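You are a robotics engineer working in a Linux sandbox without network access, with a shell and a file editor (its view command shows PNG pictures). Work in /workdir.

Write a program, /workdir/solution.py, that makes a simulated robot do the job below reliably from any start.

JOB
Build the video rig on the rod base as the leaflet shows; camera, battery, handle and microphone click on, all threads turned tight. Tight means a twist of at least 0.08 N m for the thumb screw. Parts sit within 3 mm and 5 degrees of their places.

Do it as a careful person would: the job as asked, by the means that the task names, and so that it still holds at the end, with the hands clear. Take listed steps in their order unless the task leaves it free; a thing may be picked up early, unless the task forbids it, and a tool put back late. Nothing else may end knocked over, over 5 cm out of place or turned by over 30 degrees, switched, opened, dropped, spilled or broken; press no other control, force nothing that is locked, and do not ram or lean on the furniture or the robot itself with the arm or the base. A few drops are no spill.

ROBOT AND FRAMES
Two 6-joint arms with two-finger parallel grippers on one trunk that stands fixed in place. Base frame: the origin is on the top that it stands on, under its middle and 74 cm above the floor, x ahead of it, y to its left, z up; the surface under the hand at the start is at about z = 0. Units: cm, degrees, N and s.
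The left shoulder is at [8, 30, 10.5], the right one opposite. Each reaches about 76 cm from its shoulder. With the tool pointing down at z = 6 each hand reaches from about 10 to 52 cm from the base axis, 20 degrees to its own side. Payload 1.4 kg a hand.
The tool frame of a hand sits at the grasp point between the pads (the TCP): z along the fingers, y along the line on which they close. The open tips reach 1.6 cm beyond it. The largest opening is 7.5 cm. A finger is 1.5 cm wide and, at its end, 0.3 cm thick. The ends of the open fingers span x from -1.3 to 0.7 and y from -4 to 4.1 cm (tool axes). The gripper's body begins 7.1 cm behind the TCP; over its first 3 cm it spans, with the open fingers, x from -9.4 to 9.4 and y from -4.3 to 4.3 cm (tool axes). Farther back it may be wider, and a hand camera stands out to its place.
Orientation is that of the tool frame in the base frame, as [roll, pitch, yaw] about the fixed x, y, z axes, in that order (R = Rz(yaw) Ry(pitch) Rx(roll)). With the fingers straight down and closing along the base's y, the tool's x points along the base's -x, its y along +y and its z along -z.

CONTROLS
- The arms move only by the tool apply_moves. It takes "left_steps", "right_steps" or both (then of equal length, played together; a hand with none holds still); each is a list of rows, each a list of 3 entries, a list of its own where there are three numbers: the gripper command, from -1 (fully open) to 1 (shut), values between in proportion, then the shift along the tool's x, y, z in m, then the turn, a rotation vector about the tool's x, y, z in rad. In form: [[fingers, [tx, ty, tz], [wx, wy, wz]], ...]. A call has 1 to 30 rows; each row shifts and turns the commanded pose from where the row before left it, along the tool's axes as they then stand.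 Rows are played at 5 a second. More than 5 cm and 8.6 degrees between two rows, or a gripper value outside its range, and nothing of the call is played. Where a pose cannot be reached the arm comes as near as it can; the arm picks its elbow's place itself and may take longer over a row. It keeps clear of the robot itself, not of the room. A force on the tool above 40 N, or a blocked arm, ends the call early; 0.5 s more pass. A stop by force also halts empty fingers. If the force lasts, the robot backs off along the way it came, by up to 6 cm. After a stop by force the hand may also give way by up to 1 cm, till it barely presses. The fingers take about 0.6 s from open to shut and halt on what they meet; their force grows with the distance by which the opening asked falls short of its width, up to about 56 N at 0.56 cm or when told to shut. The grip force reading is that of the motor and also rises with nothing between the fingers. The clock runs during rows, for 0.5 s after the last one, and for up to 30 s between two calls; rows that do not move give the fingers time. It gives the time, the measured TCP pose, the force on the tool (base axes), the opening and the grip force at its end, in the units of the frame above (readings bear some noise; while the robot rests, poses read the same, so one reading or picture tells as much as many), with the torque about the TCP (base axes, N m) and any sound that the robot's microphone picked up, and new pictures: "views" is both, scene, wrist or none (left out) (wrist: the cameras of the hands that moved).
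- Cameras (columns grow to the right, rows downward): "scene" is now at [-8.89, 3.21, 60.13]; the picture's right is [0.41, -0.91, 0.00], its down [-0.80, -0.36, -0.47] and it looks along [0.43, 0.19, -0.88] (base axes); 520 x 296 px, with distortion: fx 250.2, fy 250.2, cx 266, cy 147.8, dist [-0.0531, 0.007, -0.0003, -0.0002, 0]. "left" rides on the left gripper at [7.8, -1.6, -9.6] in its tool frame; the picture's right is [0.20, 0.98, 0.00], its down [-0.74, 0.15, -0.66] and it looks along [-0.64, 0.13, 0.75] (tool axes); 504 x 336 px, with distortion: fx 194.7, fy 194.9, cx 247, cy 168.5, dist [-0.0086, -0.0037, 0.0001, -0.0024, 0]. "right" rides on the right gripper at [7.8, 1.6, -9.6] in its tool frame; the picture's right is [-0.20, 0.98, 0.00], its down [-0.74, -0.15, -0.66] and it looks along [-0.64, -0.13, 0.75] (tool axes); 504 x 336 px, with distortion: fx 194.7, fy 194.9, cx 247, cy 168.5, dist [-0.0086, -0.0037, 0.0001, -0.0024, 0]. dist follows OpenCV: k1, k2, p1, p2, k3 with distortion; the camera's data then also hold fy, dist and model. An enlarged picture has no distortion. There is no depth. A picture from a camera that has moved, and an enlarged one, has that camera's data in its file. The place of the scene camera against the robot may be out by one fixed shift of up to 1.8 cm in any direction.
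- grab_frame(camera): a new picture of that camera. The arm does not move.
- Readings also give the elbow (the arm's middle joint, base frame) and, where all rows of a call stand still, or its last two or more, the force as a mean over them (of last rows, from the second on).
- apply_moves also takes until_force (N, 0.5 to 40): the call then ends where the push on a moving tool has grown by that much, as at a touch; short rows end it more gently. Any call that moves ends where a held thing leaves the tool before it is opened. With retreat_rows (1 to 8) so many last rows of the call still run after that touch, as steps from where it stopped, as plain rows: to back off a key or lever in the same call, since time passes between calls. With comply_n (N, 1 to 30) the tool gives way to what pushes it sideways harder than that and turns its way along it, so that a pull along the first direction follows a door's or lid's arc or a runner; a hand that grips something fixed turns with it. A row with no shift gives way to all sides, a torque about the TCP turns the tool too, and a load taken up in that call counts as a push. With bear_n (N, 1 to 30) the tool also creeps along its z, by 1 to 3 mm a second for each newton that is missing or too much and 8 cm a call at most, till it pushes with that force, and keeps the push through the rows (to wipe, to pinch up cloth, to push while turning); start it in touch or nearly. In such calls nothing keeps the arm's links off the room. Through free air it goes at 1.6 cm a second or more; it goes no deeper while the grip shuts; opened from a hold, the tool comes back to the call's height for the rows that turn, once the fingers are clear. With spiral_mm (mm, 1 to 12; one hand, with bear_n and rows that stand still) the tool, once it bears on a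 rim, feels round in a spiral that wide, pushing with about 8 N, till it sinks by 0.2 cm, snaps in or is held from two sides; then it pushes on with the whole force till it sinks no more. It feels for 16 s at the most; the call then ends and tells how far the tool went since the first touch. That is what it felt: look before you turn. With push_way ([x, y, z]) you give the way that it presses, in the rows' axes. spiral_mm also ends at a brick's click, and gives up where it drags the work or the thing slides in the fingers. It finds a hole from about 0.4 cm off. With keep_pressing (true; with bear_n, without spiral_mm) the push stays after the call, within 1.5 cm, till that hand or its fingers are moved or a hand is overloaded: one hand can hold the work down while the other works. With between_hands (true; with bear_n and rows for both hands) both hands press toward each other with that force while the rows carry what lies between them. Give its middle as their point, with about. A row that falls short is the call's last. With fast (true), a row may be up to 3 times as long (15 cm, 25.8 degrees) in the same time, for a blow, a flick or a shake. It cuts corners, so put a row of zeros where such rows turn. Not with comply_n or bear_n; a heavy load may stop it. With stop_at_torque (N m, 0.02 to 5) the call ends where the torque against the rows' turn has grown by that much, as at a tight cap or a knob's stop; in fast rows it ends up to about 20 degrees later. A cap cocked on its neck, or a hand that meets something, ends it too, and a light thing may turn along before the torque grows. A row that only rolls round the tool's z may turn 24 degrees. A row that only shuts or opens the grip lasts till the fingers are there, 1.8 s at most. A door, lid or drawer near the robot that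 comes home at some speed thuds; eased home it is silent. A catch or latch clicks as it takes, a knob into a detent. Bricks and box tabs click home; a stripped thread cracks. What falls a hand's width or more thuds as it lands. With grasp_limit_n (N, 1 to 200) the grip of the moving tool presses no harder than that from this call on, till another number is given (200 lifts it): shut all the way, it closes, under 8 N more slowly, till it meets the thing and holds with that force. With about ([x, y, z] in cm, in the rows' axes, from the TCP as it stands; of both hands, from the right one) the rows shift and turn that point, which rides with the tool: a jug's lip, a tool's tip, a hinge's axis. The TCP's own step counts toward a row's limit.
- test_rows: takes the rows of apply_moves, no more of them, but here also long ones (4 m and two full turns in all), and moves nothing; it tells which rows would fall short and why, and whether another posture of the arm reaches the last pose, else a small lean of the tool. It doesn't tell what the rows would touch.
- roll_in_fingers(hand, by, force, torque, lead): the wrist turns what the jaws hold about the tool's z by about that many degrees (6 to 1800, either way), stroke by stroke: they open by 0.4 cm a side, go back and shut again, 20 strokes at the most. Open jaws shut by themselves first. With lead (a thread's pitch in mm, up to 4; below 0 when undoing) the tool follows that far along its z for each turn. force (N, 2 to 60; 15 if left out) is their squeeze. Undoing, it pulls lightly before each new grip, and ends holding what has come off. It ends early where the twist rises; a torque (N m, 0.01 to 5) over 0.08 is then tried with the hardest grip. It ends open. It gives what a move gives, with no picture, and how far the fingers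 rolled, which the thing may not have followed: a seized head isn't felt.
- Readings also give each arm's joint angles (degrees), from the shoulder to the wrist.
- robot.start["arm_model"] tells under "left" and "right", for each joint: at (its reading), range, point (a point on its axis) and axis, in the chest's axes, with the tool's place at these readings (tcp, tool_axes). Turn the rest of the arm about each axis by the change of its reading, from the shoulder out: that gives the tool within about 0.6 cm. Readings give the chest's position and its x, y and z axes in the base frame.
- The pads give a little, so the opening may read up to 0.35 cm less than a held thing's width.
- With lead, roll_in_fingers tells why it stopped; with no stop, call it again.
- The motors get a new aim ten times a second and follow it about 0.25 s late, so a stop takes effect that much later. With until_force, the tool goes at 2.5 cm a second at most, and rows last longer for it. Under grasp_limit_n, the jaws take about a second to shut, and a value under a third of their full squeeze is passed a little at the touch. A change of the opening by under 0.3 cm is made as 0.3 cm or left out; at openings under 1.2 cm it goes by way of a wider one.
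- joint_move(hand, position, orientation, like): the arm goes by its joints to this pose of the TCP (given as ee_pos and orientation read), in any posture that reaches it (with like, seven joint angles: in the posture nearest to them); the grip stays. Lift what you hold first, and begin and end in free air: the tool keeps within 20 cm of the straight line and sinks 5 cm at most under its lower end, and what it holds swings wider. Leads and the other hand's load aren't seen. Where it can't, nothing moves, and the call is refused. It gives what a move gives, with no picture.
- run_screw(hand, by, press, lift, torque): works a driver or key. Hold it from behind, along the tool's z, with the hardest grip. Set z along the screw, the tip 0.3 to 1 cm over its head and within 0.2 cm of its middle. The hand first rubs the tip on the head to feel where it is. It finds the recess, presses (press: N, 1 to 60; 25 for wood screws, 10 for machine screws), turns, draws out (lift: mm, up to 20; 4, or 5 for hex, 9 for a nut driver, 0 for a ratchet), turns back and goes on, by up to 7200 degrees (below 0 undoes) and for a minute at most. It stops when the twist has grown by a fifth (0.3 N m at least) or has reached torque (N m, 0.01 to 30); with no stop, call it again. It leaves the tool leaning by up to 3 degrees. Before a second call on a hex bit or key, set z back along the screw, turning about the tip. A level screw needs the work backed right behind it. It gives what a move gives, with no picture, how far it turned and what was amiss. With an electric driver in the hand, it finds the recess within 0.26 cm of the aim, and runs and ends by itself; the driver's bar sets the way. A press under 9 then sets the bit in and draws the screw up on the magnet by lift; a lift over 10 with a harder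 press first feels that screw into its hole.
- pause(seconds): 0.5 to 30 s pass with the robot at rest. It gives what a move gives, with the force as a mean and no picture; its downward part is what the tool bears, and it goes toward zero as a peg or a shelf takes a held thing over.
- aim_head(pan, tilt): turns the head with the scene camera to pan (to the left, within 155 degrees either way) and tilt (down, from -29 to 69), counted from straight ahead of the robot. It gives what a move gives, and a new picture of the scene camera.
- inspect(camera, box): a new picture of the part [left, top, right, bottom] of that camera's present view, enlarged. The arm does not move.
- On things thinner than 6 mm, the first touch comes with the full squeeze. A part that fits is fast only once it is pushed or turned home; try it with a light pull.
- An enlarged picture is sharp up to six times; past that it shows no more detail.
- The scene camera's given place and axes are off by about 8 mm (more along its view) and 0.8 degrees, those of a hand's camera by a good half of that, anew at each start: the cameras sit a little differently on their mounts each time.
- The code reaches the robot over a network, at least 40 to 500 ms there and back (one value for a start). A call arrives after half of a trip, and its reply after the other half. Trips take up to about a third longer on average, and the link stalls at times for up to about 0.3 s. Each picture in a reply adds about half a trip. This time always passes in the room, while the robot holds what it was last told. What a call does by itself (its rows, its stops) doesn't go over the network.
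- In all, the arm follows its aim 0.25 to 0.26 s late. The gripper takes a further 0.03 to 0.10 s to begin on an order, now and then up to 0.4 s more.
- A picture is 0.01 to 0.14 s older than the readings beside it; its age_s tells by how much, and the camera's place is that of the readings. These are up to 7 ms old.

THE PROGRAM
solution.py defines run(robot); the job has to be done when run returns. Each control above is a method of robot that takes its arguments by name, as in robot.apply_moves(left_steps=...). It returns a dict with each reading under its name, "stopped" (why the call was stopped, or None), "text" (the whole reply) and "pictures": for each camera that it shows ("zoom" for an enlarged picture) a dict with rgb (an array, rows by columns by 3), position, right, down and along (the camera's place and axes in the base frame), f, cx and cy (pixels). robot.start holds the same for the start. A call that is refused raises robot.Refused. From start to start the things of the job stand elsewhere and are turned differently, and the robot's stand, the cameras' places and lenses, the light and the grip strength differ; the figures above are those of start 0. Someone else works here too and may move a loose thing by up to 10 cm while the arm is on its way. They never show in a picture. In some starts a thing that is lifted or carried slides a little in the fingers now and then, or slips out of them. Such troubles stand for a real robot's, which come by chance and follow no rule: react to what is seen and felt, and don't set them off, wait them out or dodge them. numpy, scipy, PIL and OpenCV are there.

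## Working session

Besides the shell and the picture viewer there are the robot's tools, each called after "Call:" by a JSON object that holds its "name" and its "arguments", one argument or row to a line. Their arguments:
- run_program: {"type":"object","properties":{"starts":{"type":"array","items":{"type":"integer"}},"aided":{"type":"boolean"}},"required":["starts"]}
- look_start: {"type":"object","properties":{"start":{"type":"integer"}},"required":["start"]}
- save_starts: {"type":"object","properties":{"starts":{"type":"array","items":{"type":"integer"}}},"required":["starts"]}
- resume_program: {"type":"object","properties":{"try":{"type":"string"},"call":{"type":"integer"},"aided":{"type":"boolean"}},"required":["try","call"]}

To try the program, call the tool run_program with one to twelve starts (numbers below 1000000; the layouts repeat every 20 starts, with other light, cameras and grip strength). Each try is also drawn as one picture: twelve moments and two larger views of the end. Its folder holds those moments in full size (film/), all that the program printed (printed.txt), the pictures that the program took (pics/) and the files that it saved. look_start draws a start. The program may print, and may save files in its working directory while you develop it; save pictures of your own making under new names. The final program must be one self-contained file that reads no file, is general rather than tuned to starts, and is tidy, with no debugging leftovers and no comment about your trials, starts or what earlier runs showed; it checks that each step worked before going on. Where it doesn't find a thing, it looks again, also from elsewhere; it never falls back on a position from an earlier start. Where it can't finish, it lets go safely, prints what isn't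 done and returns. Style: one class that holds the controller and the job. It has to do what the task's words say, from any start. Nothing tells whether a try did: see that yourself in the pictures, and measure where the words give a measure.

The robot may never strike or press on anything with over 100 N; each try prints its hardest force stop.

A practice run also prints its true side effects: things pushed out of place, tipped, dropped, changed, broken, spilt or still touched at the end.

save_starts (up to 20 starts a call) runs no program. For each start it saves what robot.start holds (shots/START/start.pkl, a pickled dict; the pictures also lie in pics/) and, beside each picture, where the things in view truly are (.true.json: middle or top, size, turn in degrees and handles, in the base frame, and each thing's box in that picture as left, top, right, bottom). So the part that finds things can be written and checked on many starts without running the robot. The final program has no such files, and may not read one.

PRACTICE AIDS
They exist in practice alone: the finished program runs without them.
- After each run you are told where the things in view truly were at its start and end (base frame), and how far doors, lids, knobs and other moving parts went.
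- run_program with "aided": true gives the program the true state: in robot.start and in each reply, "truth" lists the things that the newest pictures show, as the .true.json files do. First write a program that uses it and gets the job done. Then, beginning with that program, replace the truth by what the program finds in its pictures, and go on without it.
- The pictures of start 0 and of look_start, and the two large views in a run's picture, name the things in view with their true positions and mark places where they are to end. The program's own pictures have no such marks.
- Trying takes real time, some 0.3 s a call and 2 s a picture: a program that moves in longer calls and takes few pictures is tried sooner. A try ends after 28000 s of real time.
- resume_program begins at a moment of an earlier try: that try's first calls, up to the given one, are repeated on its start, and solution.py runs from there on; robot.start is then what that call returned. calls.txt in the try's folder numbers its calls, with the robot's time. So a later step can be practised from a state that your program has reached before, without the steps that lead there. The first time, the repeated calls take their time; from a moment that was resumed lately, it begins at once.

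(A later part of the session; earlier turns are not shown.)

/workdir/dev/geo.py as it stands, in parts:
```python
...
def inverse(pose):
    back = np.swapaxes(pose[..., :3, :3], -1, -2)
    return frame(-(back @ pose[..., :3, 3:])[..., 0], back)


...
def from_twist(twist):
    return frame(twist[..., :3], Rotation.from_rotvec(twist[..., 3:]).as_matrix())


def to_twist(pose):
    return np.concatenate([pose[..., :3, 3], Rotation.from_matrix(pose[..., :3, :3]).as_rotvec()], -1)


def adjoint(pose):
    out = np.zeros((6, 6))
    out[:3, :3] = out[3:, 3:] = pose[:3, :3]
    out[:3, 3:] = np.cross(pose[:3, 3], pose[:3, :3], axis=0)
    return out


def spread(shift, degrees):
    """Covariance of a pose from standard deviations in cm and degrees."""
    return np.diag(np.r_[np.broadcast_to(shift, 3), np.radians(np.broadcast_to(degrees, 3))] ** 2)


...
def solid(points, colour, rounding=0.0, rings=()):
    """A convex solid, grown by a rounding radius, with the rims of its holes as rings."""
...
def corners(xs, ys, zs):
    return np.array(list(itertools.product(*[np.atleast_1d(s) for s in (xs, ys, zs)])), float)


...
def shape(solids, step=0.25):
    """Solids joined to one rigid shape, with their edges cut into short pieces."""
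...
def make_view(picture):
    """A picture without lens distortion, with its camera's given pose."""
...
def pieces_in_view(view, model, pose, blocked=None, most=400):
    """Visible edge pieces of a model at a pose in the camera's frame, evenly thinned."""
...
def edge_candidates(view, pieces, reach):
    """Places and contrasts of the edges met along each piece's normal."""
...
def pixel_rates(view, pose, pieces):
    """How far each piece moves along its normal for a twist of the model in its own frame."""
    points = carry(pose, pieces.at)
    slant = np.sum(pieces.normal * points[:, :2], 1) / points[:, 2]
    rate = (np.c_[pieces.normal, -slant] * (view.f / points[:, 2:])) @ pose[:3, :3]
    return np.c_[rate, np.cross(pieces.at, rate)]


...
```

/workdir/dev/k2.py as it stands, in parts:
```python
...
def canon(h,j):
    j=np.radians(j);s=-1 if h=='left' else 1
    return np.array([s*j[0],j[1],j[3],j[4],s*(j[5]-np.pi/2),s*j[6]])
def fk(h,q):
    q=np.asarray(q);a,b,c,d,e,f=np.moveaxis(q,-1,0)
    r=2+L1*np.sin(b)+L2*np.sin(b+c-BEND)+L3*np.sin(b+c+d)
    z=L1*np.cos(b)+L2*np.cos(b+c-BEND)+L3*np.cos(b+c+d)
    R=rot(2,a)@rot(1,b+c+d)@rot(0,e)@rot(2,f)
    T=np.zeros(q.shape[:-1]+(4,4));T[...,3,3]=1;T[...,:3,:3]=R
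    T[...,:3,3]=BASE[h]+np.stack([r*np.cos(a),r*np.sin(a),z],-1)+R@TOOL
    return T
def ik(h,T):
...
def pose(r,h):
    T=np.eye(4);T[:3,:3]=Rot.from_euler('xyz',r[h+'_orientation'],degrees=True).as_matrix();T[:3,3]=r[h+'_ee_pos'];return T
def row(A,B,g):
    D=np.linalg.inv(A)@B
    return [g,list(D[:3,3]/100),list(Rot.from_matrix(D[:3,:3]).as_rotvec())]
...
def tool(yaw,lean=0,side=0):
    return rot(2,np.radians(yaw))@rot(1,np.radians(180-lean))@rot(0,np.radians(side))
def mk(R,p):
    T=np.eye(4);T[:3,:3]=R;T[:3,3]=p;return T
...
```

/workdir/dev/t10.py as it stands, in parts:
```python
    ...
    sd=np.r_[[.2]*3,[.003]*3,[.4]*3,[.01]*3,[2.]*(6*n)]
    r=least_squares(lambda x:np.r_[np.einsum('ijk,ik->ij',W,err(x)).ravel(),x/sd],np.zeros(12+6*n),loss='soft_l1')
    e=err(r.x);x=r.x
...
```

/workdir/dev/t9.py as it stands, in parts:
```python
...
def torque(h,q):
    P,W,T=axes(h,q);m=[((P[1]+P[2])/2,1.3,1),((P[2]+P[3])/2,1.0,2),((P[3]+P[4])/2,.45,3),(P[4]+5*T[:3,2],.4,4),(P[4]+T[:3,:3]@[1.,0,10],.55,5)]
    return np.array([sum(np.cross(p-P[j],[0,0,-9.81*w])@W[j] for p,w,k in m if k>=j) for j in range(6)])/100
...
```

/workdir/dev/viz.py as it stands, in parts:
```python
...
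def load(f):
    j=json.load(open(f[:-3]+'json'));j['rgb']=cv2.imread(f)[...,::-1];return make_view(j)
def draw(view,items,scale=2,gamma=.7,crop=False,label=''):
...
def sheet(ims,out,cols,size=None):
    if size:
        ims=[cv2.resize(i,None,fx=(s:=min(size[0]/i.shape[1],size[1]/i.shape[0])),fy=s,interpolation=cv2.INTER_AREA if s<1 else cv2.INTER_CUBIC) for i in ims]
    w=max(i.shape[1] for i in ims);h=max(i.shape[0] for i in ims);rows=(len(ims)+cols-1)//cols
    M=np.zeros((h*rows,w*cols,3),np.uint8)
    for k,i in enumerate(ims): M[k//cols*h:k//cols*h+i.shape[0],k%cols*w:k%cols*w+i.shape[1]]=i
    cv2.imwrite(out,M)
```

View /tmp/m.png

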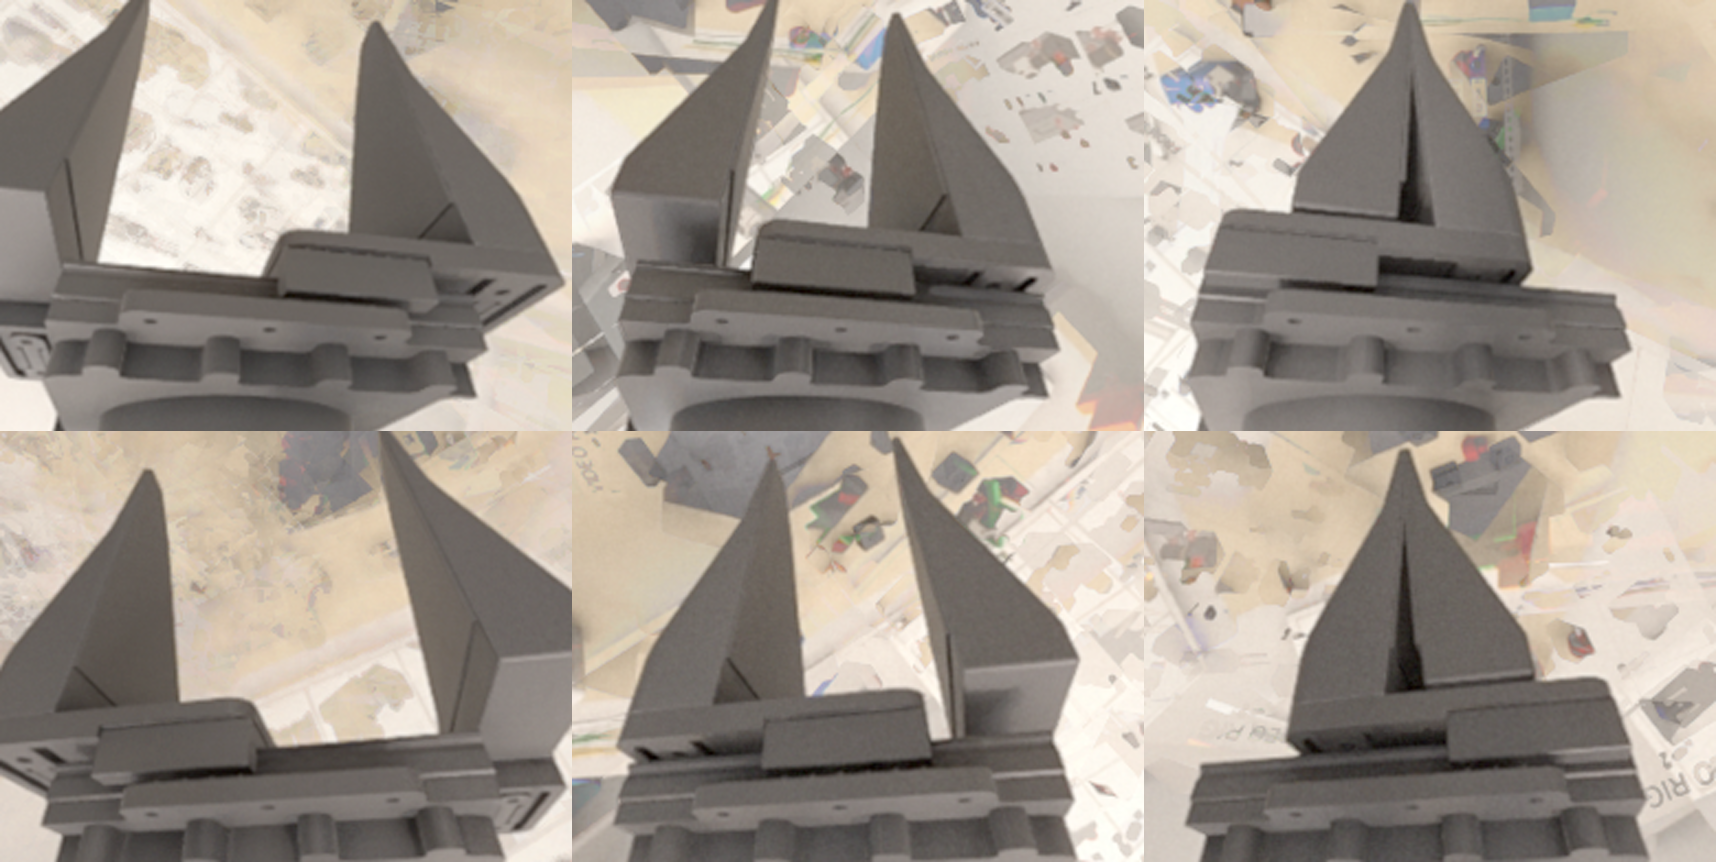

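```bash
cd /workdir/dev; cat > t12.py <<'E'
from t9 import *
import fit as F, models
from scipy.optimize import least_squares
ZS=[1.6,0.3,-1.2,-4.0]
P=dict(b0=-.5,f0=.5,o0=.15,b1=-1.8,f1=.55,o1=.4,i1=.0,b2=-3.3,f2=.5,o2=.9,i2=.03,b3=-6.5,f3=.3,o3=1.9,i3=.2,i0=0.)
def fingers(P,w):
    sec=[corners((P[f'b{k}'],P[f'f{k}']),(P[f'i{k}'],P[f'o{k}']),z)+[0,w/2,0] for k,z in enumerate(ZS)]
    S=[solid(np.vstack(p)*[1,s,1],'dark') for s in (1,-1) for p in zip(sec,sec[1:])]
    for s in S: s.edges=[e[:4]+(False,0.) for e in s.edges if abs(e[0][2]-e[1][2])>.1 or e[0][2]>1.5]
    return shape(S,.1)
G=[]
for s in (4,26):
  for h in ('left','right'):
    O=[o for o in out if o['s']==s and o['h']==h and o['share']>.7];q=np.array([o['q'] for o in O]);tau=np.array([o['tau'] for o in O])*[0,.06,.06,.4,.45,0]
    bl=np.tanh(np.degrees(q-[o['qc'] for o in O])/.15)*[.13,.02,0,0,.04,.04]
    true=np.array([o['true'] for o in O]);C=O[0]['C']
    W=np.array([np.linalg.cholesky(np.linalg.inv(np.linalg.inv(o['info'])+spread(.04,.1))).T for o in O])
    def err(x): return to_twist(inverse(true)@from_twist(x[:6])@k2.fk(h,q+np.radians(x[12:]+tau+bl))@C@from_twist(x[6:12]))
    sd=np.r_[[.3]*3,[.01]*3,[.3,.3,.7],[.007]*3,[2.]*6]
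    r=least_squares(lambda x:np.r_[np.einsum('ijk,ik->ij',W,err(x)).ravel(),x/sd],np.zeros(18),loss='soft_l1')
    cov=np.linalg.inv(r.jac.T@r.jac)[6:12,6:12];M=C@from_twist(r.x[6:12]);A=adjoint(M)
    views=[]
    for w,lo,hi in ((7.5,7,8),(3.75,3,5),(0,-1,1)):
        K=[o for o in out if o['s']==s and o['h']==h and lo<o['w']<hi]
        v=make_view(K[0]['pic']);v.image=np.percentile([make_view(o['pic']).image for o in K],70,axis=0).astype(np.float32);views.append((np.mean([o['w'] for o in K]),v))
    G.append(dict(pose=inverse(M),cov=A@cov@A.T,views=views,tw=np.zeros(6)));print(r.x[6:9],np.degrees(r.x[9:12]),np.sqrt(np.diag(G[-1]['cov']))*[1,1,1,57,57,57],[round(v[0],2) for v in views])
keys=[k for k in P if k!='i0'];P0=dict(P)
for it in range(6):
    n=len(keys);H=np.zeros((n+24,n+24));g=np.zeros(n+24);ims=[]
    sdp=np.array([.5 if k[0]=='b' else .2 for k in keys]);H[:n,:n]=np.diag(1/sdp**2);g[:n]=-np.array([P[k]-P0[k] for k in keys])/sdp**2
    for gi,gr in enumerate(G):
        sl=slice(n+6*gi,n+6*gi+6);I=np.linalg.inv(gr['cov']);H[sl,sl]+=I;g[sl]-=I@gr['tw']
        for w,v in gr['views']:
            M=fingers(P,w);pose=gr['pose']@from_twist(gr['tw']);pc=pieces_in_view(v,M,pose)
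            place,con=edge_candidates(v,pc,10);bl=[5,4,3,2,1.5,1][it]
            ch=con*np.exp(-.5*place**2/bl**2);f=ch.sum(1)/(ch.sum(1)+.12);e=(ch*place).sum(1)/(ch.sum(1)+1e-9);R=pixel_rates(v,pose,pc)
            J=np.zeros((len(e),n+24));J[:,sl]=R;i=cKDTree(M.at).query(pc.at)[1]
            for k,key in enumerate(keys):
                m=fingers({**P,key:P[key]+.004},w);j=cKDTree(np.c_[m.at,np.abs(m.along)]).query(np.c_[M.at[i],np.abs(M.along[i])])[1];d=m.at[j]-M.at[i];d-=M.along[i]*np.sum(d*M.along[i],1)[:,None];d[np.linalg.norm(d,axis=1)>.02]=0
                J[:,k]=np.sum(R[:,:3]*d,1)/.004
            H+=J.T*f@J/1.;g+=J.T*f@e/1.
            ims.append(draw(v,[(M,pose)],3,.6,crop=True,label=f'{f.mean():.2f} {np.sqrt(np.mean(f*e*e)):.2f}'))
    d=np.linalg.solve(H,g)
    for k,x in zip(keys,d): P[k]+=x
    for gi,gr in enumerate(G): gr['tw']=gr['tw']+d[n+6*gi:n+6*gi+6]
print({k:round(float(v),2) for k,v in P.items()})
for gr in G: print(gr['tw']*[1,1,1,57,57,57])
sheet(ims[:3]+ims[9:],'/tmp/m.png',3,(560,330))
E
python3 t12.py
```

```text
[ 0.18 -0.28  0.34] [-0.37 -0.12 -0.13] [0.02 0.04 0.05 0.04 0.04 0.41] [np.float64(7.49), np.float64(3.78), np.float64(0.0)]
[0.29 0.25 0.89] [0.16 0.15 0.11] [0.02 0.04 0.06 0.04 0.05 0.42] [np.float64(7.49), np.float64(3.78), np.float64(0.0)]
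[-0.16  0.26 -1.01] [-0.    0.02  0.  ] [0.02 0.04 0.06 0.05 0.05 0.39] [np.float64(7.5), np.float64(3.8), np.float64(0.0)]
[-0.23 -0.3  -0.7 ] [-0.35 -0.06  0.07] [0.02 0.03 0.06 0.05 0.05 0.39] [np.float64(7.5), np.float64(3.8), np.float64(0.0)]
{'b0': -0.24, 'f0': 0.59, 'o0': 0.21, 'b1': -1.46, 'f1': 0.77, 'o1': 0.38, 'i1': -0.03, 'b2': -2.72, 'f2': 0.76, 'o2': 0.63, 'i2': 0.04, 'b3': -5.0, 'f3': 0.81, 'o3': 1.74, 'i3': 0.16, 'i0': 0.0}
[ 0.04  0.01 -0.06 -0.   -0.04  0.08]
[-0.02  0.06 -0.16  0.07  0.05  0.23]
[ 0.02 -0.03 -0.03 -0.02 -0.02 -0.22]
[-0.01 -0.01 -0.21  0.08  0.04 -0.42]
```

View /tmp/m.png

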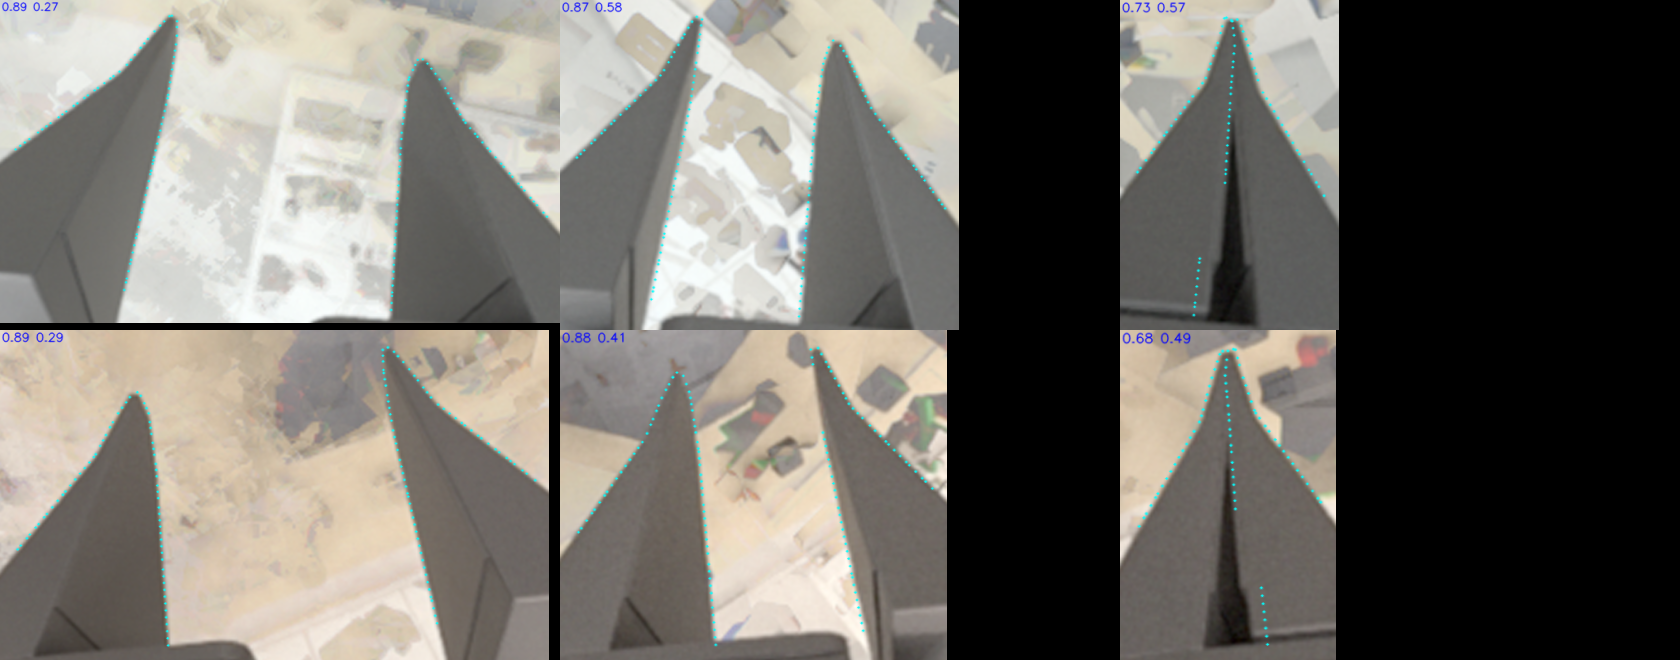

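```bash
cd /workdir
cat > solution.py <<'E'
import numpy as np, json, os, time, sys, pickle
sys.path.insert(0,'/workdir/dev')
from k2 import *
np.set_printoptions(suppress=True,linewidth=170,precision=2)
def run(robot):
    h='left';log=[]
    T=mk(tool(-40,10),[30,15,15]);from scipy.spatial.transform import Rotation as R
    r=robot.joint_move(hand=h,position=[30,15,15],orientation=list(R.from_matrix(T[:3,:3]).as_euler('xyz',degrees=True)))
    q=ik(h,T)
    def rd(r): return (ik(h,pose(r,h))+canon(h,r[h+'_joint angles']))/2
    log.append(('jm',q,rd(r)))
    def step(dq,n=1,tag='s'):
        nonlocal q
        q1=q+np.radians(dq);r=robot.apply_moves(left_steps=[row(fk(h,q),fk(h,q1),-1)]+[[-1,[0,0,0],[0,0,0]]]*(n-1));q=q1;log.append((tag,q,rd(r)))
    for s in [1]*8+[-1]*14+[1]*12: step(np.full(6,.15*s)*[1,1,-1,1,1,1])
    for k in range(3): r=robot.pause(seconds=2);log.append(('p',q,rd(r)))
    for k in range(3): step(np.zeros(6),3,'z')
    for a in (2,-2,1,-1,.7,-.7,4,-4): step(np.full(6,a)*[1,1,-1,1,1,1],1,'b');step(np.zeros(6),2,'z')
    pickle.dump(log,open('log.pkl','wb'))
E
```

```text
(no output)
```

Call:
{"name": "run_program", "arguments": {
  "starts": [4],
  "aided": true
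}}

```text
start 4: the program ran to its end; ended at 54 s after 57 calls; force stops 0; side effects: none; picture: runs/021_start4/film.png
truly, at the start (base frame, cm): rig rod middle [30.8, 23.0, 1.5], turned -28.0 degrees; rig rod middle [45.2, 46.9, 1.5], turned -52.0 degrees; lens support middle [32.6, 50.3, 2.8], turned -83.0 degrees; matte box hood middle [29.8, 38.0, 6.1], turned 159.0 degrees; orange filter slide middle [43.0, 22.8, 5.8], turned -90.0 degrees; green filter slide middle [43.0, 17.2, 5.8], turned -90.0 degrees; thumb screw middle [41.5, -3.2, 1.8], turned -156.0 degrees; thumb screw middle [45.6, 27.6, 1.8], turned -127.0 degrees; box camera middle [22.2, -22.0, 3.6], turned 15.0 degrees; block battery middle [46.1, -29.0, 2.8], turned 169.0 degrees; top handle middle [46.7, -13.8, 2.1], turned 172.0 degrees; rig microphone middle [48.2, 4.2, 2.0], turned -97.0 degrees; white lead middle [42.0, -38.0, 0.3]; green lead middle [42.0, -41.5, 0.3]; yellow lead middle [42.0, -45.0, 0.3]; white plug middle [25.0, -38.0, 0.6], turned -90.0 degrees
truly, at the end (base frame, cm): rig rod middle [30.8, 23.0, 1.5], turned -28.0 degrees; rig rod middle [45.2, 46.9, 1.5], turned -52.0 degrees; lens support middle [32.6, 50.3, 2.8], turned -83.0 degrees; matte box hood middle [29.8, 38.0, 6.1], turned 159.0 degrees; orange filter slide middle [43.0, 22.8, 5.8], turned -90.0 degrees; green filter slide middle [43.0, 17.2, 5.8], turned -90.0 degrees; thumb screw middle [41.5, -3.2, 1.8], turned -156.0 degrees; thumb screw middle [45.6, 27.6, 1.8], turned -127.0 degrees; box camera middle [22.2, -22.0, 3.6], turned 15.0 degrees; block battery middle [46.1, -29.0, 2.8], turned 169.0 degrees; top handle middle [46.7, -13.8, 2.1], turned 172.0 degrees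; rig microphone middle [48.2, 4.2, 2.0], turned -97.0 degrees; white lead middle [42.0, -38.0, 0.3]; video rig work board middle [35.5, 8.5, 1.5], turned -90.0 degrees; green lead middle [42.0, -41.5, 0.3]; rod base middle [30.0, 2.0, 2.8], turned -90.0 degrees
```

```bash
cd /workdir; python3 - <<'E'
import pickle,numpy as np
np.set_printoptions(suppress=True,linewidth=170,precision=2,sign=' ',floatmode='fixed')
L=pickle.load(open('runs/021_start4/log.pkl','rb'));q0=L[0][1];s=np.array([1,1,-1,1,1,1])
for t,q,r in L: print(t,'%5.2f'%np.degrees(q-q0)[0],np.degrees(r-q0)*s)
E
```

```text
jm  0.00 [ 0.31  0.67  0.91  0.27  0.29  0.02]
s  0.15 [ 0.11  0.66  0.88  0.25  0.29  0.02]
s  0.30 [ 0.11  0.66  0.88  0.25  0.29  0.02]
s  0.45 [ 0.31  0.74  0.91  0.77  0.47  0.13]
s  0.60 [ 0.37  0.68  0.92  0.77  0.38  0.28]
s  0.75 [ 0.39  0.74  0.92  0.76  0.38  0.31]
s  0.90 [ 0.79  0.75  0.94  0.90  0.70  0.55]
s  1.05 [ 0.80  0.74  0.93  0.90  0.70  0.56]
s  1.20 [ 0.99  0.84  0.98  0.97  0.98  1.10]
s  1.05 [ 0.98  0.84  0.98  0.98  0.98  1.09]
s  0.90 [ 0.78  0.84  1.00  0.98  0.87  1.00]
s  0.75 [ 0.80  0.84  1.00  0.98  0.87  1.01]
s  0.60 [ 0.67  0.85  0.96  0.93  0.70  0.73]
s  0.45 [ 0.61  0.79  0.94  0.90  0.58  0.52]
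s  0.30 [ 0.41  0.78  0.92  0.88  0.57  0.32]
s  0.15 [ 0.30  0.77  0.83  0.80  0.33  0.36]
s  0.00 [ 0.30  0.33  0.29  0.34  0.35  0.36]
s -0.15 [ 0.30  0.33  0.29  0.34  0.35  0.36]
s -0.30 [-0.20  0.06 -0.06  0.02 -0.32 -0.04]
s -0.45 [-0.42  0.11 -0.12 -0.04 -0.33 -0.16]
s -0.60 [-0.39 -0.25 -0.28 -0.30 -0.34 -0.48]
s -0.75 [-0.61 -0.26 -0.32 -0.43 -0.54 -0.61]
s -0.90 [-0.71 -0.34 -0.47 -0.40 -0.51 -0.70]
s -0.75 [-0.62 -0.28 -0.42 -0.41 -0.50 -0.66]
s -0.60 [-0.62 -0.33 -0.46 -0.40 -0.50 -0.66]
s -0.45 [-0.62 -0.33 -0.46 -0.40 -0.50 -0.66]
s -0.30 [-0.39 -0.27 -0.38 -0.34 -0.49 -0.48]
s -0.15 [-0.41 -0.27 -0.38 -0.34 -0.49 -0.55]
s  0.00 [-0.13 -0.07 -0.21 -0.24 -0.19 -0.42]
s  0.15 [ 0.09 -0.07 -0.12 -0.11 -0.22 -0.16]
s  0.30 [ 0.20  0.02 -0.12 -0.02  0.11  0.30]
s  0.45 [ 0.39  0.24  0.31  0.29  0.26  0.40]
s  0.60 [ 0.39  0.24  0.31  0.29  0.26  0.40]
s  0.75 [ 0.59  0.25  0.31  0.40  0.46  0.50]
s  0.90 [ 0.76  0.36  0.40  0.39  0.47  0.62]
p  0.90 [ 0.76  0.37  0.41  0.39  0.47  0.62]
p  0.90 [ 0.76  0.42  0.43  0.40  0.47  0.62]
p  0.90 [ 0.77  0.43  0.49  0.40  0.47  0.63]
z  0.90 [ 0.77  0.43  0.49  0.40  0.47  0.63]
z  0.90 [ 0.77  0.43  0.50  0.41  0.47  0.63]
z  0.90 [ 0.77  0.43  0.50  0.41  0.47  0.63]
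b  2.90 [ 2.58  2.50  2.39  2.45  2.66  2.51]
z  2.90 [ 2.60  2.55  2.44  2.49  2.60  2.53]
b  0.90 [ 1.09  1.06  1.11  1.05  1.20  0.91]
z  0.90 [ 1.08  1.06  1.11  1.05  1.20  0.89]
b  1.90 [ 1.53  1.85  1.82  1.97  1.69  1.70]
z  1.90 [ 1.58  1.82  1.79  1.93  1.70  1.71]
b  0.90 [ 1.18  1.28  1.16  0.98  1.19  0.84]
z  0.90 [ 1.10  1.32  1.18  1.01  1.18  0.82]
b  1.60 [ 1.43  1.40  1.27  1.37  1.62  1.60]
z  1.60 [ 1.48  1.34  1.26  1.36  1.57  1.59]
b  0.90 [ 1.20  1.34  1.22  1.35  1.30  1.32]
z  0.90 [ 1.20  1.34  1.22  1.35  1.30  1.32]
b  4.90 [ 4.63  4.65  4.63  4.71  4.60  4.74]
z  4.90 [ 4.79  4.61  4.59  4.67  4.61  4.75]
b  0.90 [ 1.11  1.23  1.28  1.36  1.29  1.07]
z  0.90 [ 1.00  1.12  1.08  1.26  1.19  1.07]
```

```bash
cd /workdir; python3 - <<'E'
import json,glob,numpy as np
for s in range(20):
    T={}
    for f in glob.glob(f'shots/{s}/pics/*.true.json'):
        j=json.load(open(f));j=j if isinstance(j,list) else j.get('things',j)
        for t in j: T.setdefault(t['name'],[]).append(t)
    o=[t for k in T for t in T[k] if 'filter' in k][0];b=np.array(o['centre'])-[13,20.8 if 'orange' in o['name'] else 15.2,0];b[2]=0
    L=[t for k in T for t in T[k] if 'leaf' in k]
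    sc={tuple((np.array(t['centre'])-b).round(1).tolist())+(t['yaw'],) for t in T.get('thumb screw',[])}
    print(s,b[:2].round(1),L and ((np.array(L[0]['centre'])-b).round(1),L[0]['yaw'],L[0]['size']),sc)
E
```

```text
0 [25.  7.] [] {(10.2, 24.6, 1.8, 60.0), (20.5, 12.2, 1.7, 169.0)}
1 [30.  7.] [] {(20.2, -7.8, 1.8, -68.0), (20.4, 14.0, 1.8, -175.0)}
2 [30.  7.] [] {(20.7, -2.8, 1.8, -70.0), (6.9, 18.9, 1.8, -1.0)}
3 [30. -8.] [] {(21.1, 2.5, 1.3, -3.0), (16.4, 27.4, 1.8, -55.0)}
4 [30.  2.] [] {(15.6, 25.6, 1.8, -127.0), (11.5, -5.2, 1.8, -156.0)}
5 [30. 12.] [] {(9.3, -3.3, 1.8, -90.0), (18.0, 8.9, 1.8, -170.0)}
6 [30. -8.] [] {(18.2, -14.5, 1.8, -135.0), (10.0, 11.0, 1.8, -103.0)}
7 [ 30. -18.] [] {(25.5, 16.4, 0.9, -178.0), (20.1, 3.5, 1.8, -100.0)}
8 [30. -8.] [] {(8.7, -12.9, 1.8, -167.0), (7.7, 10.1, 1.8, -153.0)}
9 [30. -8.] [] {(7.8, 26.3, 1.8, -76.0), (19.8, 3.4, 1.8, 161.0)}
10 [ 30. -18.] [] {(19.7, 3.5, 1.8, -163.0), (19.4, 18.9, 1.8, -162.0)}
11 [30. -8.] [] {(10.9, 4.7, 1.8, -163.0), (9.2, 2.0, 1.8, -168.0)}
12 [30.  2.] [] {(9.5, -10.4, 1.8, -128.0), (12.3, -3.0, 1.8, -88.0)}
13 [30.  2.] [] {(14.0, -1.2, 1.7, -87.0), (6.0, 21.3, 1.8, 151.0)}
14 [ 30. -28.] [] {(20.1, 7.7, 1.8, 150.0)}
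15 [30. -3.] [] {(12.0, 25.2, 1.8, 157.0), (16.2, -1.5, 1.8, -163.0)}
16 [30.  7.] [] {(16.3, -2.7, 1.8, -163.0), (20.1, 8.5, 1.8, -164.0)}
17 [30. -3.] [] {(17.9, -11.3, 2.0, -19.0), (15.7, 10.0, 1.8, 120.0)}
18 [ 30. -18.] [] {(10.1, 7.3, 1.8, -62.0), (19.8, 7.8, 1.8, -109.0)}
19 [30.  2.] [] {(19.9, 6.5, 1.8, -86.0), (9.5, 10.2, 1.8, -128.0)}
```

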